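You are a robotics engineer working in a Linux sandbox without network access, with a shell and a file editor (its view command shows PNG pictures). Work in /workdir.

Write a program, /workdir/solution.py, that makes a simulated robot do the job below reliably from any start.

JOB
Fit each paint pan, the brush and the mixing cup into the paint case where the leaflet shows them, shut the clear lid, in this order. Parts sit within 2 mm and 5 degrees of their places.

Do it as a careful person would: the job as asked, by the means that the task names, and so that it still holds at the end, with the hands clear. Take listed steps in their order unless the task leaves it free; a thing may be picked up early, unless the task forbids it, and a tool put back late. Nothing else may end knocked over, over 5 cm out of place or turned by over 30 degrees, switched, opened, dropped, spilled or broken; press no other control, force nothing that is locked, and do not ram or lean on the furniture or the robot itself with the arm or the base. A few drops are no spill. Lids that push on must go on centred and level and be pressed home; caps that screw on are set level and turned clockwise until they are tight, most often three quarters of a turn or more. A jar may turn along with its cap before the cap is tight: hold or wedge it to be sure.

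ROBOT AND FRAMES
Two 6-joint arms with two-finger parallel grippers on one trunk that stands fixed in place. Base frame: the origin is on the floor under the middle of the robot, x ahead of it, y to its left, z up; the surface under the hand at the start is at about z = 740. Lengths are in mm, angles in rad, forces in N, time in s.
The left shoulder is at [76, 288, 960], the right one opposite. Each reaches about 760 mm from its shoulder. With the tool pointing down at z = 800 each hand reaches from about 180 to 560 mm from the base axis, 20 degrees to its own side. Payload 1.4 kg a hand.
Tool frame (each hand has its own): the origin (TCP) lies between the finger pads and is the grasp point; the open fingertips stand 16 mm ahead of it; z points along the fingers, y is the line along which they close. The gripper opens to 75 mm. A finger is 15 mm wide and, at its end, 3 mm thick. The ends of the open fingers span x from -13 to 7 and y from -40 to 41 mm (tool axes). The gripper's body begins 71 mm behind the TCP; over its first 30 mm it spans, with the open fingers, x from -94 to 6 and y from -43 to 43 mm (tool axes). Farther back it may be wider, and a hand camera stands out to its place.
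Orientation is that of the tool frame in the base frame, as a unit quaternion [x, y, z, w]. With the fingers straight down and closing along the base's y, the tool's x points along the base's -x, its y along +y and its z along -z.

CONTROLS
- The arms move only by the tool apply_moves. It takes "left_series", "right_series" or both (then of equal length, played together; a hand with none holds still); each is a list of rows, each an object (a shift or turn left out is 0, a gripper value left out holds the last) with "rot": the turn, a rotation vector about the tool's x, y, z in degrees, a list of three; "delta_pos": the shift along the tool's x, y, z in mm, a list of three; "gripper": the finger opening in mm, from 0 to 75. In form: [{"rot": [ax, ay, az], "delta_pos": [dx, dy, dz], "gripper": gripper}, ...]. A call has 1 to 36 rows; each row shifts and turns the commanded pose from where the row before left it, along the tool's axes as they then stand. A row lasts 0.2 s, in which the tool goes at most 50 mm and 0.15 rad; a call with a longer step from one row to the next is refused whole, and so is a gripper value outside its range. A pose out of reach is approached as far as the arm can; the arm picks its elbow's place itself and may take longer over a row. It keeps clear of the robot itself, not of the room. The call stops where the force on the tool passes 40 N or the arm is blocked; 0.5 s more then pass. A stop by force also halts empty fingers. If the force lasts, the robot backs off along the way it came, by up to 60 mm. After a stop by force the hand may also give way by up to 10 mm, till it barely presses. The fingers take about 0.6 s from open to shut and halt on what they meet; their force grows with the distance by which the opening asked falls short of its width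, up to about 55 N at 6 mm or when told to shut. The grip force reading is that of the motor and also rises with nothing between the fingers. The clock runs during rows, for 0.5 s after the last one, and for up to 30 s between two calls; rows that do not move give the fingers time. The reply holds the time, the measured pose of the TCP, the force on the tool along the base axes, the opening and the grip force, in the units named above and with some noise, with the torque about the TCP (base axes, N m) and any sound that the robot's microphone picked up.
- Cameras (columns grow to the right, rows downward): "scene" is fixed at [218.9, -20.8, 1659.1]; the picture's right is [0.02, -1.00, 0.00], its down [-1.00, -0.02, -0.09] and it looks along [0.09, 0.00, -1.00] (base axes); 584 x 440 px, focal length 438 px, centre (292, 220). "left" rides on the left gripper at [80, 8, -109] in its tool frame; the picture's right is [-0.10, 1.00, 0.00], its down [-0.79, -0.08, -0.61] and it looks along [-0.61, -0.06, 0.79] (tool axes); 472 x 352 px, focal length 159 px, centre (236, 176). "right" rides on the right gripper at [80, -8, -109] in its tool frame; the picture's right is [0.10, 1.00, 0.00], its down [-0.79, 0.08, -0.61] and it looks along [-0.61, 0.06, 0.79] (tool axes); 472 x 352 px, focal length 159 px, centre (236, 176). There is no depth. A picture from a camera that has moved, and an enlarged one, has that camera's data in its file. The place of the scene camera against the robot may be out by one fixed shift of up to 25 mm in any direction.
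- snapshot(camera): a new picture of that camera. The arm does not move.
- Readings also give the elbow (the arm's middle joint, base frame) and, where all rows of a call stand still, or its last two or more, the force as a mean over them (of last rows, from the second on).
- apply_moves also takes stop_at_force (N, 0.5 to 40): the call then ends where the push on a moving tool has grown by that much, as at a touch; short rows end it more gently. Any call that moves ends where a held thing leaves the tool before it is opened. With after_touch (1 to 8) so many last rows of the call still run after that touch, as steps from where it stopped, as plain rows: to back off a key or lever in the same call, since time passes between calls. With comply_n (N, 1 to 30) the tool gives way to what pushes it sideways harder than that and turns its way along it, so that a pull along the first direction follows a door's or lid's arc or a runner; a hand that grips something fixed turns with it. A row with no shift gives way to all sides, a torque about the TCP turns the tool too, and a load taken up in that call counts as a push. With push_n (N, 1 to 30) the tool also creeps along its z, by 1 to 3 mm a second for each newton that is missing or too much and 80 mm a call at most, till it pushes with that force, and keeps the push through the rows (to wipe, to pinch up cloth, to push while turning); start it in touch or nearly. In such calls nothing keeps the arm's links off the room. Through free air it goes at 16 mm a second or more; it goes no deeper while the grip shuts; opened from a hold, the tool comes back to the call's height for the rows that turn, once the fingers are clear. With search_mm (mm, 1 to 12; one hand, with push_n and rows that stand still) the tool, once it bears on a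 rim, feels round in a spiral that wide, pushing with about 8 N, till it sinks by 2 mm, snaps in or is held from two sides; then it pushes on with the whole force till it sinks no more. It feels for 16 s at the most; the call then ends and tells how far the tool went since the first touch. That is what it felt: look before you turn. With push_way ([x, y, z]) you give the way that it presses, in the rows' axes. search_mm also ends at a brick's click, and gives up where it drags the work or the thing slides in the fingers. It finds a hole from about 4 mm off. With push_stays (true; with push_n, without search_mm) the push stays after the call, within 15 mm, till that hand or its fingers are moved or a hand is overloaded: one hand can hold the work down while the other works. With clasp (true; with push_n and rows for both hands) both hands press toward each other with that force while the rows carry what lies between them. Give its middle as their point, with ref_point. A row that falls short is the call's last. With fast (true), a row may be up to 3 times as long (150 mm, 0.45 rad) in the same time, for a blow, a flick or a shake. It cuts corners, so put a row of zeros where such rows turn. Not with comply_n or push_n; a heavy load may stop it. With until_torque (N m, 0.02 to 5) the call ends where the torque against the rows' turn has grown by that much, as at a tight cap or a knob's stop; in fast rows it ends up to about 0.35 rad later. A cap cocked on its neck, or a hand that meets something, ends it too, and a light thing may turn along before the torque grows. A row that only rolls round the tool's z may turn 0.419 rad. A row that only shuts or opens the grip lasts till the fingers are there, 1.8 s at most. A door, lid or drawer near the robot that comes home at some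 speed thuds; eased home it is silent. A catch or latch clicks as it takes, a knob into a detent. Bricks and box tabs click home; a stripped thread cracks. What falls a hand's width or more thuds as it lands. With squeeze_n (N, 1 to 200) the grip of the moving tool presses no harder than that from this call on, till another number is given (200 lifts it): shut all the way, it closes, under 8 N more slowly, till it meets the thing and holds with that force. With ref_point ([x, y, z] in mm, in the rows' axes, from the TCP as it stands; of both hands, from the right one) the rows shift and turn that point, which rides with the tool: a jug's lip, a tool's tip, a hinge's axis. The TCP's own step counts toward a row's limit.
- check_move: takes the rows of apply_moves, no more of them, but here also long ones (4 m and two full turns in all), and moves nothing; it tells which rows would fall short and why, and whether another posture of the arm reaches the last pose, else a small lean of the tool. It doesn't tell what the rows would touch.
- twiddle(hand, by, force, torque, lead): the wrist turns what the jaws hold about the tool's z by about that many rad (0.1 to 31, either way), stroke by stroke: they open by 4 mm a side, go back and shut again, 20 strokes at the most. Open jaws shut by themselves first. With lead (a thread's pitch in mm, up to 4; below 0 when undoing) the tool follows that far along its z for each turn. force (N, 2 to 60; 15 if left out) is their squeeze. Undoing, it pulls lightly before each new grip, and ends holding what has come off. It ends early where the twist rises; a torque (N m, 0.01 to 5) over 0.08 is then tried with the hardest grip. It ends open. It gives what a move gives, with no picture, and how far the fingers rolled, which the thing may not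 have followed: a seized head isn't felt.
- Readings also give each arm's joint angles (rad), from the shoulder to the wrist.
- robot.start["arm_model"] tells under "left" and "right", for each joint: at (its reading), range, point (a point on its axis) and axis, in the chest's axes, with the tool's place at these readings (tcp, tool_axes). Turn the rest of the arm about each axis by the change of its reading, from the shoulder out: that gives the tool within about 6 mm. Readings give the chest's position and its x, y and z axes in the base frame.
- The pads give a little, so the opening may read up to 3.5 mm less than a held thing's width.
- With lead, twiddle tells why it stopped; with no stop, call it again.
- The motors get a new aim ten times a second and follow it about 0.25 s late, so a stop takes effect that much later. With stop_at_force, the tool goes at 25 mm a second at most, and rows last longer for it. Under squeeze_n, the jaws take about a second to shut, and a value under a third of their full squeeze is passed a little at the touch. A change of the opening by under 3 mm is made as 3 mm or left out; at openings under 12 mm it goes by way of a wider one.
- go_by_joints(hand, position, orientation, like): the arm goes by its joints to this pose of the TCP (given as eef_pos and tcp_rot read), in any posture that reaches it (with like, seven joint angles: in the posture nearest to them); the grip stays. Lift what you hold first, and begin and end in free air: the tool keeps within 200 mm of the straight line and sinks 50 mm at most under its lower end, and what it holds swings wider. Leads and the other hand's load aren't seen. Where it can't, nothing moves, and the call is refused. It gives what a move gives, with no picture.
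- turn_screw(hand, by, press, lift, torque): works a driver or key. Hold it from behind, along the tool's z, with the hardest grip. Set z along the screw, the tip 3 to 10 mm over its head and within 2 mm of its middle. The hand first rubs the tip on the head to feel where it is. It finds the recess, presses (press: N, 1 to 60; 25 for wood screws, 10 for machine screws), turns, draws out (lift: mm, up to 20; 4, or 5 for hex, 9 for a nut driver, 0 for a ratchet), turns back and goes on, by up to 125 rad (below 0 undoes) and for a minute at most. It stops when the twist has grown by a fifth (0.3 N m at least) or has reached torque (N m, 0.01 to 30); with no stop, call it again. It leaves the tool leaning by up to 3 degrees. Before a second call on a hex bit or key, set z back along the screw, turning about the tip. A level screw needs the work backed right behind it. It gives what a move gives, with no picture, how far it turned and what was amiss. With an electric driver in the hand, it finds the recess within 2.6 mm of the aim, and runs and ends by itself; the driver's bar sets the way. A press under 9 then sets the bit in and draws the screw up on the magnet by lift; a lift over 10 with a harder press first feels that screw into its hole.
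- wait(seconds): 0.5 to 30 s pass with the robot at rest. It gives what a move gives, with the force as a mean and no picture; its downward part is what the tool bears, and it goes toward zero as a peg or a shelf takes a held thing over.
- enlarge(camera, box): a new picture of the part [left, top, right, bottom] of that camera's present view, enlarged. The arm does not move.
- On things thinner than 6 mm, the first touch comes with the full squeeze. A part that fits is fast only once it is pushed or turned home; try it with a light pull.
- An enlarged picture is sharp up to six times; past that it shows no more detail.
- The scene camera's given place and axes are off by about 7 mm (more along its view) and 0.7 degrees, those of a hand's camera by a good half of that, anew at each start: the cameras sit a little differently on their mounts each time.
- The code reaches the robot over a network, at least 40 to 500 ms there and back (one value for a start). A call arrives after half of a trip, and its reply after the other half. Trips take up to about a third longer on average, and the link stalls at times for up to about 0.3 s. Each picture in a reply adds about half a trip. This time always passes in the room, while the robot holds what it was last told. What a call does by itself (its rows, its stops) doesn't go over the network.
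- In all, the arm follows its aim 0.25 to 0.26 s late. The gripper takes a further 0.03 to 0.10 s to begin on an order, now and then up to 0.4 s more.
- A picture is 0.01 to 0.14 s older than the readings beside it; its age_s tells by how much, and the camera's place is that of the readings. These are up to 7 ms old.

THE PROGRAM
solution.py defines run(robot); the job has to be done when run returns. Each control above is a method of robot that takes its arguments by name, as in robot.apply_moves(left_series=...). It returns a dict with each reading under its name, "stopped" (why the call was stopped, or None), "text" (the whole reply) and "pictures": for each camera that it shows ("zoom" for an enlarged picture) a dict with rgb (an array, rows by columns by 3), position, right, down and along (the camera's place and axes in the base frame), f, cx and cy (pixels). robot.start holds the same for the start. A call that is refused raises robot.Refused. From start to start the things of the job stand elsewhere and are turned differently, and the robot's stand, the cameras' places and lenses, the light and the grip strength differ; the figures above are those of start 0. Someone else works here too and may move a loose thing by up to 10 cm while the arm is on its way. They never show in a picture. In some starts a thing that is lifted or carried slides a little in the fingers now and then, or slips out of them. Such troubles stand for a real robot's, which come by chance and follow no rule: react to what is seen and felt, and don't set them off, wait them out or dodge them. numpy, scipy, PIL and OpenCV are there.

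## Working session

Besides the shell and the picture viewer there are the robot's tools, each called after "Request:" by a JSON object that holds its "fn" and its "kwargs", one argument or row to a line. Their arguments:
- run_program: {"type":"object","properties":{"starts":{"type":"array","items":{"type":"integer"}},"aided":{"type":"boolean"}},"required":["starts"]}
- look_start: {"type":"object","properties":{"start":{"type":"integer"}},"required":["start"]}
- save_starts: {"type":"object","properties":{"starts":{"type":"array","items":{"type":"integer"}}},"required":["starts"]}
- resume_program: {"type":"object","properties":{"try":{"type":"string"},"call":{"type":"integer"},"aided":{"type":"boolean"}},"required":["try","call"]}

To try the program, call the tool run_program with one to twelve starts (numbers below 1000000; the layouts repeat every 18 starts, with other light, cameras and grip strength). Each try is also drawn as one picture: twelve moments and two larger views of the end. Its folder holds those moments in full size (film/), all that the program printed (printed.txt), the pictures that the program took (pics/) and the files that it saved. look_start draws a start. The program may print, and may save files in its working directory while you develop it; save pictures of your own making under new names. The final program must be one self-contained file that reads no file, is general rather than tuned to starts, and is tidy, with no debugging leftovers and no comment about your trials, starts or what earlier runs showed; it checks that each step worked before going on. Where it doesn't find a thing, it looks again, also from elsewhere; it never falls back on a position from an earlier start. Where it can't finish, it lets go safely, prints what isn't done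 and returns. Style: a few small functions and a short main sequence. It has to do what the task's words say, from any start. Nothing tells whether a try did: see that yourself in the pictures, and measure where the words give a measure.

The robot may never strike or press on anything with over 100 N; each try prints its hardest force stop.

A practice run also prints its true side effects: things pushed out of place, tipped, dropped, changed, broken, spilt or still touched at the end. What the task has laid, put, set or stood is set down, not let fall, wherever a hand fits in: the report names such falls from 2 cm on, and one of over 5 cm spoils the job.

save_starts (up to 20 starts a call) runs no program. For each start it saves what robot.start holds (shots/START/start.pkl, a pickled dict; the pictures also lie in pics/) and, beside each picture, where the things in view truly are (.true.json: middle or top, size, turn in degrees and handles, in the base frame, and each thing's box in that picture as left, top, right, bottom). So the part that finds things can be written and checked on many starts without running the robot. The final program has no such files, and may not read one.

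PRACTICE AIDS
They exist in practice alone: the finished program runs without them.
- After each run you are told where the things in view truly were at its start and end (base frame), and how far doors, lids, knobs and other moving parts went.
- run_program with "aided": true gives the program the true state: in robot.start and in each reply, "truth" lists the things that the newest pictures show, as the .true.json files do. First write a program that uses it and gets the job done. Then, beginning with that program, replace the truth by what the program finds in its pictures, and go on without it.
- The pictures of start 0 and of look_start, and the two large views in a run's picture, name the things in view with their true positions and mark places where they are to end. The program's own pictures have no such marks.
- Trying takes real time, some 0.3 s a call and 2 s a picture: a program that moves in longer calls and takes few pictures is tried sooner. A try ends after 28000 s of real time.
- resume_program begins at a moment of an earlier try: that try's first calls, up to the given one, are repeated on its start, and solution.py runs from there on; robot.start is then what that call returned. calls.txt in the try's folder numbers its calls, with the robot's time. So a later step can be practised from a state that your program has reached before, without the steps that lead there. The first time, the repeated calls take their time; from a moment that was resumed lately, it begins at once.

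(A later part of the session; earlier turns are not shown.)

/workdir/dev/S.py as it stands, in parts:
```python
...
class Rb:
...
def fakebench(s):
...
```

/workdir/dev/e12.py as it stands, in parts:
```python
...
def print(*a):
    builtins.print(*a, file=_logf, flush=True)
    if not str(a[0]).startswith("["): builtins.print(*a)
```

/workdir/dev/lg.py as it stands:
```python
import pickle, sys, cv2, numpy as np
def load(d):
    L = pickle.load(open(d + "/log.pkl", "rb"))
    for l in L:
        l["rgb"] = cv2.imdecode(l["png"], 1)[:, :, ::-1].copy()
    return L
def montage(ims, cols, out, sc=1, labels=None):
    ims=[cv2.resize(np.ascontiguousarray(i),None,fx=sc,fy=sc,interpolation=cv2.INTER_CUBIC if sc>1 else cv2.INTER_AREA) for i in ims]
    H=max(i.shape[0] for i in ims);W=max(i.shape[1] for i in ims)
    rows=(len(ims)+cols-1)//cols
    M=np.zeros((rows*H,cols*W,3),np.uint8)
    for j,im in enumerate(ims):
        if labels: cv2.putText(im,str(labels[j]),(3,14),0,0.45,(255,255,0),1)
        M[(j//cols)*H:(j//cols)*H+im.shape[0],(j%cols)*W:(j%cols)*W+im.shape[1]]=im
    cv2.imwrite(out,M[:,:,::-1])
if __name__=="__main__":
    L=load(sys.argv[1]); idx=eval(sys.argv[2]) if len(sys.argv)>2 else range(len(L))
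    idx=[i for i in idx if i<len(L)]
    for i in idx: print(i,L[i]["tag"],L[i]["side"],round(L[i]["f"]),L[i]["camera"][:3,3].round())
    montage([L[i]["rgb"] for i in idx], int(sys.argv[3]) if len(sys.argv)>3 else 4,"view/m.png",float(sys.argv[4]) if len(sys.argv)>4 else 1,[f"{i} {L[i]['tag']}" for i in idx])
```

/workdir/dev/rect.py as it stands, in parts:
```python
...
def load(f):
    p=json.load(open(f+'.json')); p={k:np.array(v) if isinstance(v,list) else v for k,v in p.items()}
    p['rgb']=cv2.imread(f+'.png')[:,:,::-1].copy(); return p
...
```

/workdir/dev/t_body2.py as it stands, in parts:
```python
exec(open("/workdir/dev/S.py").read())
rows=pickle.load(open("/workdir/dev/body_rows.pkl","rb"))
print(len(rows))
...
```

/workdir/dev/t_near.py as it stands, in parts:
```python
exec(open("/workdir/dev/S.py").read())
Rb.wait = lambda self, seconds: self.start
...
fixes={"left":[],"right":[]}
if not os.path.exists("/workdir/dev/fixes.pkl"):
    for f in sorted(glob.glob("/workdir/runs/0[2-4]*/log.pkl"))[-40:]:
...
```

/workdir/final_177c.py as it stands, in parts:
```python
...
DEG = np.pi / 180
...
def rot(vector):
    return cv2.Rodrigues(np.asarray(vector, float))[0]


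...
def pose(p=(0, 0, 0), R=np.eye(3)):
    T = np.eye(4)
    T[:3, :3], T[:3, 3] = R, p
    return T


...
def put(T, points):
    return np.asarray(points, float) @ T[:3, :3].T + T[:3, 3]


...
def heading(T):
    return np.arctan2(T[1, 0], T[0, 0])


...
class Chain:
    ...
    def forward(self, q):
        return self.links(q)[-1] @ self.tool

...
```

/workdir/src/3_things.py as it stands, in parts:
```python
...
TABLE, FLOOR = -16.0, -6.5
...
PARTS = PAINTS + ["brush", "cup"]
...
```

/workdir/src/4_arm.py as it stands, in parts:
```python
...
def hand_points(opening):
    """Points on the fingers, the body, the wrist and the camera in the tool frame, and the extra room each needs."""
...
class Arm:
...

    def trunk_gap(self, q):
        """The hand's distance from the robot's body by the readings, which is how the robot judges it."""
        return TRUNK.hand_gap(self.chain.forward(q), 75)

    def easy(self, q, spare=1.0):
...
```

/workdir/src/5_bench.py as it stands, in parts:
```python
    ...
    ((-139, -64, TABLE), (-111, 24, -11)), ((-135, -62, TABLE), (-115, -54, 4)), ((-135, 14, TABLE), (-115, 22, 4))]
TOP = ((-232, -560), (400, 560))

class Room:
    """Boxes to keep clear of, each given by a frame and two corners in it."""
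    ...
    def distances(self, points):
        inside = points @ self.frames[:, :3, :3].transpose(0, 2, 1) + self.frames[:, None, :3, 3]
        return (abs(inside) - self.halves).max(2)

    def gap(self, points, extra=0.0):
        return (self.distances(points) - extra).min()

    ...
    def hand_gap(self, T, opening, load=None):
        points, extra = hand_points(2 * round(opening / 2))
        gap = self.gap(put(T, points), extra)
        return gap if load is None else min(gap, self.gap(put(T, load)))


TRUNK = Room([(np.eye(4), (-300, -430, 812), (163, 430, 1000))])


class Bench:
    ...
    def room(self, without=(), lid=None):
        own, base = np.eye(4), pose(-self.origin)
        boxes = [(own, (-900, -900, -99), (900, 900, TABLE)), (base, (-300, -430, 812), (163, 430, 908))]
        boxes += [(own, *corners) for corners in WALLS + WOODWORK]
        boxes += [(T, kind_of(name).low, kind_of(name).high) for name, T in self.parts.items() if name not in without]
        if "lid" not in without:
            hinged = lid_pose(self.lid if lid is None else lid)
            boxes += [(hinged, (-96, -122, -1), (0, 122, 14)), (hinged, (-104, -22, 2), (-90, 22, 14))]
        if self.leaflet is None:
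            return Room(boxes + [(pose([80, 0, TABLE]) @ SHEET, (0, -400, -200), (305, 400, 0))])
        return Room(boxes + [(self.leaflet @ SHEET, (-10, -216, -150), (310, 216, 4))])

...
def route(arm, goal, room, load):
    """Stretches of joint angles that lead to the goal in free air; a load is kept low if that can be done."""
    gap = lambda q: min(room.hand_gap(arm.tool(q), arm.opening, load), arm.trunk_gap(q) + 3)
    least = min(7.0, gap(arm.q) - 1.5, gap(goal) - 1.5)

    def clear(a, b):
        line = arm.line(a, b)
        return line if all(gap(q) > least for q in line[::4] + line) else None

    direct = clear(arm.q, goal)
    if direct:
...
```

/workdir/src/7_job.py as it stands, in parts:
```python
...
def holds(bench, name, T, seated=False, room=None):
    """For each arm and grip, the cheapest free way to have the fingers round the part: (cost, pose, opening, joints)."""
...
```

```bash
cd /workdir && cat > dev/t_body3.py <<'E'
exec(open("/workdir/dev/S.py").read())
rows=pickle.load(open("/workdir/dev/body_rows.pkl","rb"))
def groups(pts):
    return {"finger":pts[:,2]>-60,"body":(pts[:,2]<-60)&(pts[:,2]>-100),"camera":(pts[:,2]<-100)&(pts[:,0]>9),"wrist":(pts[:,2]<-100)&(pts[:,0]<9)}
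room=Room([(np.eye(4),(-300,-430,812),(163,430,908))])
pts,extra=hand_points(76); G=groups(pts)
D=np.array([[ (room.distances(put(r[2],pts))[0]-extra)[g].min() for g in G.values()] for r in rows])
for i,n in enumerate(G):
    print(n,"lowest reached", np.percentile(D[:,i],[0,2,5,10,25]), "when nearest",(D.argmin(1)==i).sum(), np.percentile(D[D.argmin(1)==i,i],[5,25,50,75,90,95]) if (D.argmin(1)==i).any() else "")
T=pose([223.5,-134.7,779.1],Rotation.from_quat([0.866,0.353,-0.32,0.148]).as_matrix())
for op in (48,76):
    p,e=hand_points(op); d=room.distances(put(T,p))[0]-e; print("127:",op,{n:(d[g].min().round(1),p[g][d[g].argmin()].round(), put(T,p[g][d[g].argmin()]).round()) for n,g in groups(p).items()})
for r,d in zip(rows,D):
    if d.argmin()==2 and r[2][2,3]<800: print(d, r[1], r[2][:3,3].round(), r[3].round(), r[4].round())
E
python dev/t_body3.py
```

```text
finger lowest reached [-44.09 -23.42 -16.53  -5.99  -0.36] when nearest 39 [-31.18 -19.64 -14.84   1.67   2.86   3.4 ]
body lowest reached [-42.75 -19.03 -14.85 -12.01  -7.47] when nearest 190 [-16.4   -8.57  -5.45  -3.29  -1.52  -0.88]
camera lowest reached [-52.53 -51.72 -34.41 -26.41 -14.32] when nearest 136 [-51.83 -28.18 -18.67 -12.45  -7.36  -4.96]
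wrist lowest reached [-31.83 -16.32   0.6   15.29  27.44] when nearest 10 [-29.83 -21.95 -19.17 -17.38  -8.24  -8.14]
127: 48 {'finger': (np.float64(-2.2), array([-97., -44., -54.]), array([ 164., -128.,  882.])), 'body': (np.float64(-6.5), array([-105.,  -48.,  -62.]), array([ 160., -125.,  893.])), 'camera': (np.float64(106.5), array([  10.,  -12., -120.]), array([275., -63., 862.])), 'wrist': (np.float64(55.9), array([ -70.,  -19., -115.]), array([ 224., -102.,  911.]))}
127: 76 {'finger': (np.float64(-12.1), array([-97., -58., -54.]), array([ 154., -118.,  882.])), 'body': (np.float64(-16.4), array([-105.,  -62.,  -62.]), array([ 150., -115.,  893.])), 'camera': (np.float64(106.5), array([  10.,  -12., -120.]), array([275., -63., 862.])), 'wrist': (np.float64(55.9), array([ -70.,  -19., -115.]), array([ 224., -102.,  911.]))}
[105.14  75.25  -0.12   4.73] right [319. -33. 762.] [  88.  -24. -140.] [164. -76. 807.]
[ 2.4  -2.43 -4.31 42.93] right [223.  21. 762.] [ 105.   24. -105.] [164. -60. 874.]
[113.38  85.08  -4.62  12.07] right [321. -54. 762.] [  88.  -24. -140.] [163. -73. 814.]
[ 0.52 -1.6  -4.94 52.46] right [ 198. -245.  790.] [  70.    0. -105.] [ 163. -272.  908.]
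[-0.23 -3.96 -4.97 47.35] right [ 214. -206.  790.] [  88.  -24. -105.] [ 157. -159.  908.]
[ 0.86  0.41 -5.23 50.41] left [188. -17. 790.] [  70.  -24. -105.] [158. -59. 908.]
[87.82 61.73 -6.06 23.3 ] left [312. -67. 762.] [  88.   24. -140.] [ 162. -110.  822.]
[ 4.69  5.19 -6.83 70.87] right [183. -40. 762.] [  88.  -24. -105.] [161. -53. 899.]
[ 1.25 -0.01 -6.9  63.41] left [196. 362. 762.] [ 105.  -24. -105.] [154. 373. 906.]
[101.95  74.72  -7.25  17.46] left [317. -22. 762.] [  88.  -24. -140.] [161. -13. 821.]
[43.49 17.88 -7.34  0.72] left [280.  -4. 762.] [  70.  -24. -140.] [156.  81. 814.]
[ 0.59 -1.25 -7.37 48.49] left [193.  95. 790.] [  70.  -24. -105.] [137. 100. 906.]
[-0.86 -3.51 -7.66 48.97] right [201. -74. 790.] [  70.  -24. -105.] [147. -59. 905.]
[ 3.06  1.95 -7.67 65.2 ] left [196. -91. 762.] [ 105.   24. -105.] [ 152. -102.  905.]
[ 0.76  1.82 -8.03 38.96] right [177. -71. 790.] [  70.  -24. -105.] [121. -85. 905.]
[81.31 56.29 -8.63 25.29] left [307. -75. 762.] [ 105.   24. -140.] [ 149. -132.  816.]
[70.85 44.53 -9.21 13.02] right [300. 215. 762.] [  88.   24. -140.] [154. 156. 816.]
[ 1.6  -4.82 -9.26 39.97] left [224. 297. 790.] [ 105.   24. -105.] [159. 207. 892.]
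[ 3.13 -3.69 -9.34 40.18] left [226. 257. 762.] [ 105.  -24. -140.] [159. 350. 896.]
[ 0.03 -3.03 -9.36 48.91] left [206.  28. 790.] [  70.   24. -105.] [150.   6. 904.]
[ 3.48 -5.13 -9.97 34.97] left [229. 190. 762.] [ 105.   24. -140.] [158.  81. 882.]
[  0.65  -1.31 -10.51  59.55] right [201. -96. 762.] [ 105.  -24. -105.] [152. -73. 902.]
[ 62.83  40.3  -10.62  27.99] left [294. 120. 762.] [ 105.   24. -140.] [153.  30. 818.]
[  0.02  -2.88 -11.15  46.76] right [ 203. -258.  790.] [  70.   24. -105.] [ 142. -275.  902.]
[  2.78  -6.35 -11.25  32.71] right [229. -15. 762.] [ 105.   24. -140.] [ 157. -128.  878.]
[  1.16  -1.92 -11.31  52.03] left [211. 174. 762.] [ 105.  -24. -105.] [157. 218. 895.]
[  1.04  -1.8  -12.12  52.51] left [206. 395. 762.] [  70.  -24. -105.] [156. 413. 879.]
[  2.64  -1.45 -12.22  47.11] right [ 220. -155.  762.] [ 105.   24. -105.] [ 156. -225.  878.]
[  0.65  -1.35 -12.25  59.08] left [201. 210. 762.] [ 105.  -24. -105.] [149. 235. 901.]
[106.9   92.41 -12.51  61.15] left [298. 193. 762.] [ 105.  -24. -140.] [155. 176. 865.]
[101.76  76.4  -12.71  28.29] right [317. -83. 762.] [ 105.  -24. -140.] [151. -64. 820.]
[ -0.2   -3.2  -12.77  45.05] right [203. -43. 790.] [  70.    0. -105.] [154. -81. 900.]
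[ 57.17  43.38 -13.91  56.2 ] left [277.   1. 762.] [ 105.   24. -140.] [154. -71. 867.]
[ 79.11  61.14 -13.97  48.92] left [297. 179. 762.] [ 105.   24. -140.] [154. 126. 851.]
[ 61.4   47.92 -13.98  57.11] right [ 279. -391.  762.] [ 105.  -24. -140.] [ 154. -326.  869.]
[ -0.56  -2.59 -14.32  37.36] left [189. 361. 790.] [  70.  -24. -105.] [121. 361. 899.]
[ 96.32  81.37 -14.33  61.75] left [297. 125. 762.] [ 105.   24. -140.] [154. 117. 865.]
[ -0.3   -2.45 -14.53  57.  ] right [ 201. -225.  762.] [ 105.  -24. -105.] [ 145. -196.  898.]
[102.99  86.44 -15.07  55.27] right [ 301. -106.  762.] [ 105.  -24. -140.] [ 153. -111.  858.]
[ 66.71  45.3  -15.23  34.83] right [ 295. -235.  762.] [ 105.  -24. -140.] [ 153. -153.  827.]
[112.81  89.94 -15.81  33.3 ] right [314.  26. 762.] [ 105.  -24. -140.] [152.   9. 831.]
[ -1.31  -5.74 -15.85  43.56] right [211. -45. 790.] [  70.  -24. -105.] [149. -12. 897.]
[  2.8   -7.13 -16.04  34.37] right [ 229. -213.  790.] [ 105.   24. -105.] [ 152. -315.  869.]
[113.5   87.2  -16.11  48.14] right [ 320. -178.  790.] [ 105.  -24. -140.] [ 152. -191.  842.]
[ 74.38  55.56 -16.13  46.24] right [295.  57. 762.] [ 105.  -24. -140.] [152. 118. 846.]
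[ 94.61  72.37 -16.37  39.07] left [310. 131. 762.] [ 105.   24. -140.] [152. 100. 834.]
[ 56.15  33.19 -16.49  23.34] left [ 286. -193.  762.] [  88.  -24. -140.] [ 152. -119.  828.]
[  3.63   3.78 -16.55  65.73] left [183. 267. 762.] [  88.   24. -105.] [148. 274. 896.]
[ 86.92  74.08 -16.63  65.19] left [288.  54. 762.] [ 105.  -24. -140.] [151.  69. 873.]
[104.27  79.65 -16.66  28.47] right [315. 105. 762.] [ 105.  -24. -140.] [150. 112. 824.]
[112.8   85.38 -16.88  43.62] right [321. 159. 790.] [ 105.  -24. -140.] [151. 147. 837.]
[ 62.29  41.53 -16.99  51.78] right [ 281. -378.  790.] [ 105.   24. -105.] [ 144. -418.  836.]
[ 93.68  72.04 -17.28  64.45] right [ 308. -146.  790.] [ 105.  -24. -140.] [ 151. -117.  865.]
[ 69.    49.83 -17.45  59.15] right [292. -20. 790.] [ 105.  -24. -140.] [151.  48. 871.]
[  9.83   6.72 -17.69  40.15] right [ 196. -276.  790.] [  70.  -24. -105.] [ 123. -283.  895.]
[ 88.47  72.73 -18.12  56.25] right [294. -63. 762.] [ 105.   24. -140.] [150. -83. 862.]
[102.73  79.8  -18.13  34.5 ] left [312.  90. 762.] [ 105.   24. -140.] [150.  82. 832.]
[104.71  80.08 -18.49  55.04] left [315. -61. 790.] [ 105.   24. -140.] [150. -66. 852.]
[ 84.05  60.8  -18.56  54.56] right [306.  66. 790.] [ 105.  -24. -140.] [149. 116. 855.]
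[ 37.81  16.43 -18.77  21.31] right [271. -25. 762.] [  88.   24. -140.] [ 149. -119.  826.]
[103.76  75.58 -18.87  40.75] right [320.  88. 790.] [ 105.  -24. -140.] [149.  99. 833.]
[  5.08 -10.57 -19.27  21.18] left [239.  65. 790.] [ 105.  -24. -140.] [149. 208. 843.]
[105.4   77.83 -19.3   43.51] right [319. -96. 790.] [ 105.  -24. -140.] [149. -91. 837.]
[  1.37  -5.77 -20.28  39.4 ] right [ 223. -219.  762.] [ 105.  -24. -105.] [ 148. -132.  860.]
[ 84.04  72.2  -20.44  63.56] right [282. -30. 762.] [ 105.   24. -140.] [148. -39. 876.]
[  1.49   1.06 -20.92  58.39] right [ 184. -285.  762.] [  88.  -24. -105.] [ 135. -285.  892.]
[  2.19   1.26 -21.54  59.28] right [ 190. -309.  762.] [  88.  -24. -105.] [ 139. -304.  891.]
[ 22.73   4.6  -21.59  22.68] right [255.  39. 762.] [ 105.   24. -140.] [138. -75. 829.]
[ 94.69  70.35 -21.62  54.27] left [310. 385. 790.] [ 105.  -24. -140.] [146. 407. 853.]
[ 26.01   7.5  -21.72  24.29] left [258.  71. 762.] [ 105.  -24. -140.] [138. 183. 829.]
[  0.66  -6.1  -22.07  40.22] left [214. 373. 790.] [  70.  -24. -105.] [143. 409. 891.]
[ 94.11  74.78 -22.22  67.7 ] right [ 300. -174.  790.] [ 105.   24. -140.] [ 146. -183.  876.]
[ -0.32  -6.42 -22.35  38.36] left [208. 163. 790.] [ 105.  -24. -105.] [107. 210. 891.]
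[ 75.02  65.36 -23.4   65.8 ] right [ 272. -340.  762.] [ 105.  -24. -140.] [ 145. -327.  884.]
[  3.25   2.65 -23.46  57.27] left [186. 324. 762.] [  88.  -24. -105.] [131. 325. 890.]
[ -1.64  -7.99 -23.72  34.63] right [ 204. -275.  790.] [ 105.  -24. -105.] [  98. -234.  889.]
[  1.38  -2.33 -23.76  47.58] left [213. 366. 762.] [  88.  -24. -105.] [141. 411. 872.]
[ 47.42  33.06 -24.36  52.19] left [ 268. -137.  762.] [ 105.  -24. -140.] [144. -64. 864.]
[ 68.61  58.17 -24.48  61.34] left [271. 239. 762.] [ 105.  -24. -140.] [144. 265. 882.]
[  2.92  -6.86 -24.49  33.41] left [228. -39. 762.] [ 105.  -24. -140.] [144.  64. 878.]
[ 82.93  75.31 -24.88  65.37] right [266.  12. 762.] [ 105.  -24. -140.] [143.  -4. 888.]
[ 68.17  46.54 -25.44  51.23] left [292. 114. 790.] [ 105.  -24. -140.] [143. 177. 860.]
[  2.06   1.26 -25.72  54.52] left [186. 301. 762.] [  70.  -24. -105.] [142. 296. 883.]
[  4.27 -10.37 -26.45  19.29] right [236. 192. 762.] [ 105.   24. -140.] [142.  62. 837.]
[  0.49  -7.07 -27.04  39.73] right [ 218. -330.  790.] [ 105.  -24. -105.] [ 127. -259.  886.]
[ 45.63  24.18 -27.41  41.  ] right [277. -45. 790.] [ 105.   24. -140.] [ 141. -140.  849.]
[ 63.75  53.69 -28.17  60.11] right [266.   3. 762.] [ 105.   24. -140.] [140. -23. 883.]
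[ 10.06  -1.65 -28.23  36.06] left [236. 252. 762.] [ 105.  -24. -140.] [140. 355. 868.]
[ 46.03  25.95 -28.36  45.27] right [ 275. -160.  790.] [ 105.   24. -140.] [ 140. -250.  859.]
[  1.15  -1.88 -28.57  51.94] left [208. 333. 762.] [ 105.  -24. -105.] [134. 379. 884.]
[ 20.36  10.77 -29.01  49.3 ] left [239. 191. 762.] [ 105.  -24. -140.] [136. 266. 884.]
[ 27.62  18.33 -29.1   55.84] left [243. 147. 762.] [ 105.  -24. -105.] [139. 209. 851.]
[  1.4    1.11 -29.26  53.22] right [ 180. -182.  762.] [  70.  -24. -105.] [ 139. -191.  883.]
[  0.92  -1.13 -29.89  51.81] right [ 197. -316.  762.] [  88.  -24. -105.] [ 131. -298.  883.]
[  1.63   1.55 -30.24  51.18] left [177.  34. 762.] [  70.   24. -105.] [135.  46. 883.]
[  8.73  -6.1  -31.59  30.43] right [239.  95. 790.] [ 105.   24. -140.] [136. -22. 873.]
[  0.43  -0.45 -31.65  50.4 ] left [184. 181. 762.] [  70.   24. -105.] [136. 185. 881.]
[  0.21  -3.29 -33.14  48.82] right [211. -25. 762.] [ 105.  -24. -105.] [135.  31. 879.]
[ 15.86   0.71 -34.05  36.31] left [244. -58. 790.] [ 105.  -24. -140.] [132.  46. 879.]
[ -0.82  -4.2  -35.25  47.04] right [ 208. -307.  762.] [ 105.  -24. -105.] [ 127. -255.  878.]
[  0.52  -2.21 -39.75  44.23] right [ 200. -118.  762.] [  88.   24. -105.] [ 120. -141.  873.]
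[ -0.11  -0.91 -41.29  26.06] left [174. 396. 762.] [  70.  -24. -105.] [110. 378. 872.]
[  1.5  -10.16 -42.23  16.42] left [201. -29. 790.] [ 105.  -24. -105.] [ 88. -87. 871.]
[ -0.77  -2.62 -42.81  34.67] right [ 186. -177.  762.] [  70.  -24. -105.] [ 117. -181.  870.]
[ -0.85  -2.79 -43.14  35.04] left [187. 143. 762.] [  70.  -24. -105.] [117. 140. 870.]
[ -1.85  -5.58 -45.47  35.4 ] right [ 194. -109.  762.] [  70.  -24. -105.] [ 121. -102.  868.]
[  2.63 -11.54 -51.65  21.44] left [218. -33. 790.] [ 105.    0. -105.] [ 108. -104.  861.]
[ -0.59  -7.91 -51.78  27.23] left [200.  14. 762.] [  88.    0. -105.] [112. -27. 859.]
[  3.07 -12.57 -51.99  18.28] left [220.  37. 790.] [  88.   24. -105.] [108.  -5. 861.]
[  1.16  -6.12 -52.16  30.85] left [204. -15. 762.] [  88.   24. -105.] [107. -39. 859.]
[ -0.75  -6.39 -52.17  24.47] right [190. -42. 762.] [ 105.  -24. -105.] [ 77. -36. 861.]
[ 31.22  16.23 -52.29  34.86] left [232. 243. 790.] [ 105.  -24. -105.] [109. 190. 859.]
[ -0.37  -7.45 -52.53  28.94] right [ 201. -183.  762.] [  88.    0. -105.] [ 115. -226.  860.]
```

```bash
cd /workdir && python - <<'E'
def sub(f,a,b):
    s=open(f).read(); assert s.count(a)==1,(f,a,s.count(a)); open(f,"w").write(s.replace(a,b))
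f="src/5_bench.py"
sub(f,'''TRUNK = Room([(np.eye(4), (-300, -430, 812), (163, 430, 1000))])
''','''TRUNK = Room([(np.eye(4), *corners) for corners in STAND])
''')
sub(f,'''TOP = ((-232''','''STAND = [((-300, -430, 812), (163, 430, 908))] + [((-50, y - 70, 908), (150, y + 70, 1060)) for y in (-288, 288)]
TOP = ((-232''')
sub(f,"(900, 900, TABLE)), (base, (-300, -430, 812), (163, 430, 908))]","(900, 900, TABLE))] + [(base, *corners) for corners in STAND]")
sub(f,"arm.trunk_gap(q) + 3)","arm.trunk_gap(q, arm.opening) + 3)")
f="src/4_arm.py"
sub(f,'''    def trunk_gap(self, q):
        """The hand's distance from the robot's body by the readings, which is how the robot judges it."""
        return TRUNK.hand_gap(self.chain.forward(q), 75)
''','''    def trunk_gap(self, q, opening=52):
        """The hand's distance from the robot's body as the robot judges it: by its readings, and without the camera's end."""
        points, extra = hand_points(2 * round(opening / 2))
        return TRUNK.gap(put(self.chain.forward(q), np.minimum(points, 80)), extra)
''')
E
sed -i '/^TRUNK=Room/d; s/^Arm.trunk_gap=.*/if not OP: Arm.trunk_gap=lambda *a: 99/' dev/t_near.py
for s in 0 1 2 8 14; do for c in "0 908" "52 908"; do echo $s $c; done; done | OMP_NUM_THREADS=1 xargs -P 2 -L 1 python dev/t_near.py | sort -k1,1n -k4,4 -k2,2n | grep -v '^34'
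```

```text
0 0 908 brown 52:l36l0c3 52:r36l0c2 52:r36l0c2 52:l36l0c3 30:l36l0c4 52:l36l0c3 52:l36l0c3 52:l36l0c3 52:l36l0c3 52:l36l0c3 52:r36l0c2 52:l36l0c3
0 52 908 brown 37:l36l0c3 43:r36l0c2 37:r36l0c2 31:l36l0c3 30:l36l0c4 43:l36l0c3 28:l36l0c3 34:l36l0c3 43:l36l0c3 46:l36l0c3 37:l36l0c3 31:r36l0c3
1 0 908 black 50:l24l0c2 50:l24l0c3 47:l24l0c2 50:l24l0c3 44:l24l0c3 50:l24l0c2 50:l24l0c2 50:l24l0c2 50:l24l0c2 50:l24l0c2 50:l24l0c2 45:l24l0c2
1 52 908 black 50:l24l0c2 50:l24l0c3 47:l24l0c2 50:l24l0c3 44:l24l0c3 50:l24l0c2 50:l24l0c2 50:l24l0c2 50:l24l0c2 50:l24l0c2 50:l24l0c2 45:l24l0c2
1 0 908 yellow 5:r24l-30c7 10:r24l-30c6 8:r24l-30c6 5:r24l-30c8 1:r24l-36c13 5:r24l-30c6 3:r24l-30c12 5:r24l-30c6 5:r24l-30c6 5:r24l-30c6 5:r24l-30c6 5:r24l-30c6
1 52 908 yellow 5:r24l-30c7 5:r24l-30c6 5:r24l-30c6 5:r24l-30c8 1:r24l-36c13 5:r24l-30c6 3:r24l-30c12 5:r24l-30c6 5:r24l-30c6 5:r24l-30c6 5:r24l-30c6 5:r24l-30c6
2 0 908 brown 9:r24l-30c7 15:r24l-30c5 20:r24l-30c5 7:r24l-36c8 2:r24l-36c8 9:r24l-30c6 7:r24l-36c8 11:r24l-30c5 9:r24l-30c6 11:r24l-30c5 17:r24l-30c5 11:r24l-30c5
2 52 908 brown 9:r24l-30c7 10:r24l-30c5 15:r24l-30c5 7:r24l-36c8 2:r24l-36c8 9:r24l-30c6 7:r24l-36c8 9:r24l-30c5 9:r24l-30c6 9:r24l-30c5 12:r24l-30c5 11:r24l-30c5
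2 0 908 brush 16:l12l0c8 16:l12l0c8 16:l12l0c8 16:l12l0c8 16:l12l0c8 16:l12l0c8 16:l12l0c8 16:l12l0c8 16:l12l0c8 16:l12l0c8 16:l12l0c8 16:l12l0c8
2 52 908 brush 16:l12l0c8 16:l12l0c8 15:l12l0c8 16:l12l0c8 16:l12l0c8 16:l12l0c8 16:l12l0c8 16:l12l0c8 16:l12l0c8 16:l12l0c8 16:l12l0c8 16:l12l0c8
2 0 908 red 11:l24l-22c4 18:l24l-12c3 18:l24l-12c3 9:l24l-22c4 7:l36l-30c5 11:l24l-22c4 9:l24l-22c4 16:l24l-22c4 11:l24l-22c4 16:l24l-22c4 18:l24l-12c4 16:l24l-22c4
2 52 908 red 7:l24l-22c4 12:l24l-12c3 14:l24l-12c3 7:l24l-22c4 7:l36l-30c5 9:l24l-22c4 7:l24l-22c4 12:l24l-22c4 9:l24l-22c4 14:l24l-22c4 12:l24l-12c4 16:l24l-22c4
8 0 908 brown 8:l24l-36c5 16:l24l-30c5 19:l36l-30c5 8:l24l-36c5 8:l36l-36c7 10:l24l-36c5 8:l24l-36c5 16:l24l-36c5 10:l24l-36c5 16:l24l-36c5 16:l24l-30c5 16:l24l-36c5
8 52 908 brown 8:l24l-36c5 16:l24l-30c5 16:l36l-30c5 8:l24l-36c5 8:l36l-36c7 10:l24l-36c5 8:l24l-36c5 16:l24l-36c5 10:l24l-36c5 16:l24l-36c5 16:l24l-30c5 16:l24l-36c5
8 0 908 green 11:l36l-30c5 14:l24l-22c4 14:l36l-22c4 11:l24l-30c5 9:l24l-30c5 11:l36l-30c5 11:l24l-30c5 11:l24l-22c5 11:l36l-30c5 11:l24l-22c4 14:l24l-22c4 14:l24l-22c4
8 52 908 green 11:l36l-30c5 14:l24l-22c4 14:l36l-22c4 11:l24l-30c5 9:l24l-30c5 11:l36l-30c5 11:l24l-30c5 11:l24l-22c5 11:l36l-30c5 11:l24l-22c4 14:l24l-22c4 14:l24l-22c4
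8 0 908 purple 46:l24l0c2 49:l24l0c2 49:l24l0c2 46:l24l0c2 41:l36l-30c6 49:l24l0c2 46:l24l0c3 52:l24l0c2 49:l24l0c2 49:l24l0c2 52:l24l0c2 46:l24l0c2
8 52 908 purple 24:l24l0c2 35:l24l0c2 29:r24l0c3 32:l24l0c2 41:l36l-30c6 49:l24l0c2 32:l24l0c3 30:l24l0c2 43:l24l0c2 36:r24l0c3 32:l24l0c2 26:r24l0c3
14 0 908 blue 13:l36l-22c5 18:l36l-22c4 21:l36l-22c4 13:l24l-30c5 7:l24l-30c5 13:l36l-22c5 10:l24l-30c5 13:l36l-22c4 13:l36l-22c5 13:l36l-22c4 18:l36l-22c4 13:l36l-22c4
14 52 908 blue 10:l36l-22c5 12:l36l-22c4 15:l36l-22c4 10:l24l-30c5 7:l24l-30c5 13:l36l-22c5 10:l24l-30c5 10:l36l-22c4 13:l36l-22c5 10:l36l-22c4 12:l36l-22c4 13:l36l-22c4
14 0 908 orange 39:l36l0c3 41:l36l0c3 41:l24l-12c3 39:l36l0c3 39:l36l0c3 39:l36l0c3 39:l36l0c3 41:l36l0c3 39:l36l0c3 41:l36l0c3 41:l36l0c3 41:l36l0c4
14 52 908 orange 39:l36l0c3 41:l36l0c3 41:l24l-12c3 39:l36l0c3 39:l36l0c3 39:l36l0c3 39:l36l0c3 41:l36l0c3 39:l36l0c3 41:l36l0c3 41:l36l0c3 41:l36l0c4
```

```bash
cd /workdir && cat > dev/t_near2.py <<'E'
exec(open("/workdir/dev/S.py").read())
Rb.wait = lambda self, seconds: self.start
fixes=pickle.load(open("/workdir/dev/fixes.pkl","rb"))
s=int(sys.argv[1]); name=sys.argv[2]
b=fakebench(s); o=b.origin.copy()
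for n in PARTS[:PARTS.index(name)]: b.parts[n]=b.seats[n]
print(b.parts[name][:3,3], heading(b.parts[name])/DEG)
for i in range(len(fixes["left"])):
    for a in b.arms:
        a.fix=fixes[a.side][i][0].copy(); a.fix[a.LOCAL]=0; a.origin=b.origin=o+fixes[a.side][i][1]
    h=holds(b,name,b.parts[name])
    base=[put(pose(a.fix[:3], rot(Z*a.fix[3]))@pose(-a.origin),[163,0,0])+o-[163,0,0] for a in b.arms]
    print(i,(b.origin-o)[:2].round(1),np.array(base)[:,0].round(1)," ".join(f"{k[0].side[0]}{k[1].width}{'h'*(k[1].tip[2]>8)}l{k[1].lean}c{v[0]:.0f}" for k,v in sorted(h.items(),key=lambda kv:kv[1][0])[:7]))
E
(OMP_NUM_THREADS=1 python dev/t_near2.py 1 yellow > /tmp/a.txt &  OMP_NUM_THREADS=1 python dev/t_near2.py 2 brown > /tmp/b.txt; wait); cat /tmp/a.txt /tmp/b.txt
```

```text
[-202.  -85.  -16.] 44.0
0 [-2.6 -5. ] [0.3 5.6] r24l-30c7 r24hl-30c9 r36hl-30c11 l36hl-30c12 r24hl-36c13
1 [  2.  -12.1] [16.5 12. ] r24l-30c6 r24hl-30c7 r36hl-30c11 l36hl-30c12 r24hl-36c13
2 [ -1.2 -17.2] [  8.8 -12.1] r24l-30c6 r24hl-30c8 r36hl-30c11 l36hl-30c12 r24hl-36c13
3 [6.7 6.6] [-10.2   3. ] r24l-30c6 r24hl-30c7 r36hl-30c11 l36hl-30c12 r24hl-36c13
4 [  2.  -12.1] [ 5.8 10.8] r24l-30c6 r24hl-30c7 l36hl-30c12 r24hl-36c13
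5 [  2.  -12.1] [13.2 10.7] r24l-30c6 r24hl-30c7 r36hl-30c11 l36hl-30c12 r24hl-36c13
6 [ 8.2 -7.7] [10.6 -7.3] r24l-30c6 r24hl-30c7 r36hl-30c11 l36hl-30c12 r24hl-36c13
7 [  3.  -11.8] [13.5  4. ] r24l-30c6 r24hl-30c7 r36hl-30c11 l36hl-30c12 r24hl-36c13
8 [5.7 7. ] [-6.8 -4.9] r24l-30c6 r24hl-30c7 r36hl-30c11 l36hl-30c12 r24hl-36c13
9 [-3.7  2.2] [-9.8  9.2] r24l-30c8 r24hl-30c11 r36hl-30c11 l36hl-30c12 r24hl-36c13
10 [-2.4  6.1] [-11.5   4.1] r24l-30c6 r24hl-30c9 r36hl-30c11 l36hl-30c12 r24hl-36c13
11 [ -1.9 -13.1] [6.4 8.3] r24l-30c6 r24hl-30c9 r36hl-30c11 l36hl-30c12 r24hl-36c13
12 [-10.4  10.8] [-14.   -0.5] r24hl-36c13
13 [-5.1  0.6] [ 5.8 -0.6] r24l-30c13 r24hl-36c13 r24hl-30c15
14 [ 3.6 -9.4] [-2.9 -6.2] r24l-30c6 r24hl-30c7 r36hl-30c11 l36hl-30c11 r24hl-36c13
15 [-2.1  9. ] [-0.1 -0.8] r24l-30c6 r24hl-30c9 r36hl-30c11 l36hl-30c12 r24hl-36c13
16 [-16.8  17.5] [ 4.6 -1.7] 
17 [-1.6 15. ] [5.9 4.2] r24l-30c6 r24hl-30c8 r36hl-30c11 l36hl-30c12 r24hl-36c13
18 [-5.   0.9] [-5.4  8.3] r24l-30c12 r24hl-36c13 r24hl-30c15
19 [6.2 2.4] [ 3.8 -2. ] r24l-30c6 r24hl-30c7 r36hl-30c11 l36hl-30c12 r24hl-36c13
20 [17.1 -7.5] [  5.5 -12.9] r24l-22c4 r36l-22c4 r36l-22c4 r24l-30c6 r24hl-22c7 r36hl-22c7 r24hl-30c7
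21 [-0.5 -6.6] [0.3 5.8] r24l-30c6 r24hl-30c8 r36hl-30c11 l36hl-30c12 r24hl-36c13
22 [ -2.5 -10.4] [  6.6 -11.4] r24l-30c7 r24hl-30c9 r36hl-30c11 l36hl-30c12 r24hl-36c13
23 [-19.1 -19. ] [8.3 6.4] 
24 [-2.1  9. ] [-0.8 -1. ] r24l-30c6 r24hl-30c9 r36hl-30c11 l36hl-30c12 r24hl-36c13
25 [-11.9  13.1] [-13.8  -0.3] r24hl-36c13
26 [-3.7  1.2] [ 5.8 -0.6] r24l-30c8 r24hl-30c11 r36hl-30c11 l36hl-30c12 r24hl-36c13
27 [ 0.4 -8.5] [ 1.9 -5.2] r24l-30c6 r24hl-30c8 r36hl-30c11 l36hl-30c12 r24hl-36c13
28 [-1.6  9.3] [-10.5  10.2] r24l-30c6 r24hl-30c8 r36hl-30c11 l36hl-30c12 r24hl-36c13
29 [-9.7 -2.1] [ 5.4 -1.7] r24hl-36c13
30 [ 4.5 -4.9] [-1.9  3.9] r24l-30c6 r24hl-30c7 r36hl-30c11 l36hl-30c12 r24hl-36c13
31 [ -3.8 -13.5] [7.  7.9] r24l-30c8 r24hl-30c11 r36hl-30c11 l36hl-30c12 r24hl-36c13
32 [-5.3  5.8] [6.2 0.1] r24hl-36c13
33 [ 1. 19.] [ 2.3 -9. ] r24l-30c6 r24hl-30c7 r36hl-30c11 l36hl-30c12 r24hl-36c13
[-202.  -92.  -16.] 59.99999999999999
0 [-2.6 -5. ] [1.4 5. ] r24l-30c7 r24l-36c8 r24hl-36c8 l24l-30c9 r24hl-30c9 l36hl-30c10 l36l-30c11
1 [  2.  -12.1] [16.9 14.7] r24l-30c5 l24l-30c6 r24hl-30c7 r24l-36c8 r24hl-36c8 l24hl-30c9 l36hl-30c11
2 [ -1.2 -17.2] [  9.5 -11. ] r24l-30c6 l24l-30c7 r24l-36c8 r24hl-30c8 r24hl-36c8 l24hl-30c10 l36hl-30c10
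3 [6.7 6.6] [-10.4   2.3] r24l-30c5 l36l-22c7 l36l-22c7 r24hl-30c7 r24l-36c8 r24hl-36c8 l36hl-22c9
4 [  2.  -12.1] [ 7.3 12.5] r24l-30c5 l24l-30c7 r24hl-30c7 r24l-36c8 r24hl-36c8 l24hl-30c9 l36hl-30c11
5 [  2.  -12.1] [14.6 12.3] r24l-30c5 l24l-30c6 r24hl-30c7 r24l-36c8 r24hl-36c8 l24hl-30c9 l36hl-30c11
6 [ 8.2 -7.7] [ 9.9 -8.2] r24l-30c5 l36l-22c6 l36l-22c6 l24l-30c7 r36l-22c7 r36l-22c7 r24hl-30c7
7 [  3.  -11.8] [13.7 -0.1] r24l-30c5 l24l-30c7 r24hl-30c7 r24l-36c8 r24hl-36c8 l24hl-30c9 l36hl-30c11
8 [5.7 7. ] [-7.1 -5.6] r24l-30c5 r24hl-30c7 r24l-36c8 l36l-22c8 l36l-22c8 r24hl-36c8 r36l-22c9
9 [-3.7  2.2] [-9.1  7.7] r24l-36c8 r24l-30c8 r24hl-36c8 l36hl-30c10 r24hl-30c10 l36l-30c11 l36l-30c11
10 [-2.4  6.1] [-11.2   3.5] r24l-30c6 r24l-36c8 r24hl-36c8 r24hl-30c9 l36hl-30c10 l36l-30c11 l36l-30c11
11 [ -1.9 -13.1] [ 7.7 10.1] r24l-30c6 r24l-36c8 r24hl-36c8 l24l-30c8 r24hl-30c8 l24hl-30c11 l36hl-30c11
12 [-10.4  10.8] [-12.6  -2.5] r24l-36c8 r24hl-36c8
13 [-5.1  0.6] [ 7.2 -0.8] r24l-36c8 r24hl-36c8 l36hl-30c11 l36l-30c11 l36l-30c11 r24l-30c12 l24l-30c15
14 [ 3.6 -9.4] [-2.4 -6.2] r24l-30c5 r24hl-30c7 l24l-30c8 r24l-36c8 r24hl-36c8 l24hl-30c10 l36hl-30c10
15 [-2.1  9. ] [-1.2 -1.9] r24l-30c6 r24l-36c8 r24hl-36c8 l24l-30c9 r24hl-30c9 l36hl-30c10 l36l-30c11
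16 [-16.8  17.5] [ 4.3 -5.1] r24l-36c8 r24hl-36c10
17 [-1.6 15. ] [4.7 2.1] r24l-30c6 l24l-30c8 r24l-36c8 r24hl-36c8 r24hl-30c8 l24hl-30c10 l36hl-30c11
18 [-5.   0.9] [-5.2  9. ] r24l-36c8 r24hl-36c8 l36hl-30c10 l36l-30c10 l36l-30c10 r24l-30c12 r24hl-30c15
19 [6.2 2.4] [ 2.6 -2.2] r24l-30c5 l24l-30c7 r24hl-30c7 l36l-22c8 l36l-22c8 r24l-36c8 r36l-22c8
20 [17.1 -7.5] [  4.9 -11.6] r24l-30c5 r24l-22c5 l36l-22c6 l36l-22c6 r36l-22c7 r36l-22c7 l24l-30c7
21 [-0.5 -6.6] [1.5 6.1] r24l-30c5 l24l-30c8 r24hl-30c8 r24l-36c8 r24hl-36c8 l24hl-30c10 l36hl-30c10
22 [ -2.5 -10.4] [  6.9 -11.3] r24l-30c7 r24l-36c8 r24hl-36c8 l24l-30c8 r24hl-30c9 l36hl-30c10 l36l-30c11
23 [-19.1 -19. ] [10.9  7.4] r24l-36c11 r24hl-36c13
24 [-2.1  9. ] [-2.1 -1.7] r24l-30c6 r24l-36c8 r24hl-36c8 l24l-30c9 r24hl-30c9 l36hl-30c10 l36l-30c11
25 [-11.9  13.1] [-12.7  -2.7] r24l-36c8 r24hl-36c8
26 [-3.7  1.2] [ 7.1 -0.8] r24l-36c8 r24l-30c8 r24hl-36c8 l24l-30c10 r24hl-30c10 l36hl-30c11 l36l-30c11
27 [ 0.4 -8.5] [ 2.  -4.1] r24l-30c5 l24l-30c7 r24hl-30c7 r24l-36c8 r24hl-36c8 l24hl-30c10 l36hl-30c10
28 [-1.6  9.3] [-10.8   9. ] r24l-30c6 r24l-36c8 r24hl-36c8 r24hl-30c8 l36hl-30c10 l36l-30c11 l36l-30c11
29 [-9.7 -2.1] [ 6.2 -2.4] r24l-36c8 r24hl-36c8
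30 [ 4.5 -4.9] [-1.1  3.9] r24l-30c5 r24hl-30c7 l24l-30c7 r24l-36c8 r24hl-36c8 l36l-22c10 l36l-22c10
31 [ -3.8 -13.5] [8.5 9.2] r24l-36c8 r24l-30c8 r24hl-36c8 l24l-30c10 r24hl-30c11 l36hl-30c11 l36l-30c11
32 [-5.3  5.8] [ 7.1 -0.6] r24l-36c8 r24hl-36c8 l36l-30c11 l36l-30c11 l36hl-30c11
33 [ 1. 19.] [  1.2 -12.3] r24l-30c5 l24l-30c7 r24hl-30c7 r24l-36c8 r24hl-36c8 l24hl-30c10 l36hl-30c11
```

```bash
cd /workdir && python - <<'E'
import pickle,re,collections
O=pickle.load(open("/workdir/runs/045_start127/body.pkl","rb"))
print(len(O))
c=collections.Counter(re.sub(r"-?[\d.]+|\[.*?\]","#",o[2])[:260] for o in O)
for k,v in c.most_common(8): print(v,k)
print([o[2] for o in O if "body" in o[2]][0])
E
ls runs/045_start127 dev | head -150; cat runs/045_start127/solution.py 2>/dev/null | tail -30
```

```text
440
172 right hand would fall short: row # (row #: the arm would meet the robot's body; short by # mm and # rad; no clear posture reaches the last pose from here)
166 left hand would fall short: row # (row #: the arm would meet the robot's body; short by # mm and # rad; no clear posture reaches the last pose from here)
65 every row is in reach
22 left hand would fall short: row # (row #: the arm would meet the robot's body; short by # mm and # rad; no clear posture reaches the last pose from here; it does with the tool turned by # rad about the base axes)
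15 right hand would fall short: row # (row #: the arm would meet the robot's body; short by # mm and # rad; no clear posture reaches the last pose from here; it does with the tool turned by # rad about the base axes)
left hand would fall short: row 6 (row 6: the arm would meet the robot's body; short by 18.0 mm and 0.0 rad; no clear posture reaches the last pose from here)
dev:
S.py
base.py
body_rows.pkl
br.pkl
brief.sh
brush_montage.png
cal1.pkl
case_views.pkl
e1.py
e10.py
e11.py
e12.py
e13.py
e14.py
e2.py
e3.py
e4.py
e5.py
e6.py
e7.py
e8.py
e9.py
ed.py
fixes.pkl
hook.py
kin.py
lab.pkl
lg.py
mont.py
odd.sh
p_body.py
probe.py
rect.py
sum.sh
t114.py
t114b.py
t17.py
t59.py
t59b.py
t_block.py
t_block2.py
t_body.py
t_body2.py
t_body3.py
t_br.py
t_br2.py
t_br3.py
t_br4.py
t_br5.py
t_br6.py
t_br7.py
t_cal.py
t_calf.py
t_calg.py
t_case.py
t_close.py
t_col.py
t_cup.py
t_cupv.py
t_drift.py
t_elb2.py
t_elbow.py
t_exam.py
t_far.py
t_fin.py
t_fin2.py
t_find.py
t_fing.py
t_fork.py
t_g.py
t_h.py
t_held.py
t_insp.py
t_k.py
t_kin.py
t_lab.py
t_lab2.py
t_lag.py
t_leaf.py
t_lf2.py
t_lf3.py
t_lid.py
t_near.py
t_near2.py
t_pan.py
t_plan.py
t_r2.py
t_r3.py
t_range.py
t_reach.py
t_regrip.py
t_rel.py
t_rest.py
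t_seatcol.py
t_spot.py
t_spot2.py
t_sw.py
t_tab.py
tile.py
v.py
vis.py
x1.py

runs/045_start127:
body.pkl
calls.txt
film
film.png
pics
printed.txt
solution.py
        shut_lid(bench)
        print("Done: all parts are in their places and the lid is shut.")
    except (Trouble, robot.Refused) as trouble:
        left = [name for name in PARTS if not bench or name not in bench.done]
        print(f"Gave up: {trouble}. Not done: {', '.join(left + ['lid'])}.")
    if bench:
        withdraw(bench)

import pickle, re
def run(robot):
    out = []
    for side in ("left", "right"):
        arm = Arm(robot, side, np.zeros(3)); arm.resume()
        arm.follow([pose([300, 400 * arm.sign, 980], downward())], 30)
    for side in ("left", "right"):
        arm = Arm(robot, side, np.zeros(3)); arm.resume(); n = 0
        while n < 220:
            y, z = RANDOM.uniform(-250, 400) * arm.sign, RANDOM.choice([762, 762, 790, 820, 880])
            R = downward(RANDOM.uniform(-np.pi, np.pi), RANDOM.uniform(-40, 45) * DEG)
            A, B = pose([400, y, z], R), pose([170, y, z], R)
            qs = [arm.chain.solve(pose([x, y, z], R)) for x in (400, 300, 200)]
            if not all(arm.easy(q) for q in qs): continue
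            poses = [arm.chain.forward(arm.q + (qs[0] - arm.q) * s) for s in (.2, .4, .6, .8, 1)] + [B]
            rows, C = [], arm.command
            for T in poses:
                s = twist(inv(C) @ T); C = T
                rows.append({"delta_pos": s[:3].tolist(), "rot": (s[3:] / DEG).tolist()})
            out.append((side, A, robot.check_move(**{side + "_series": rows})["text"])); n += 1
    pickle.dump(out, open("body.pkl", "wb"))
    for o in out[:6]: print(o[2][:300])
```

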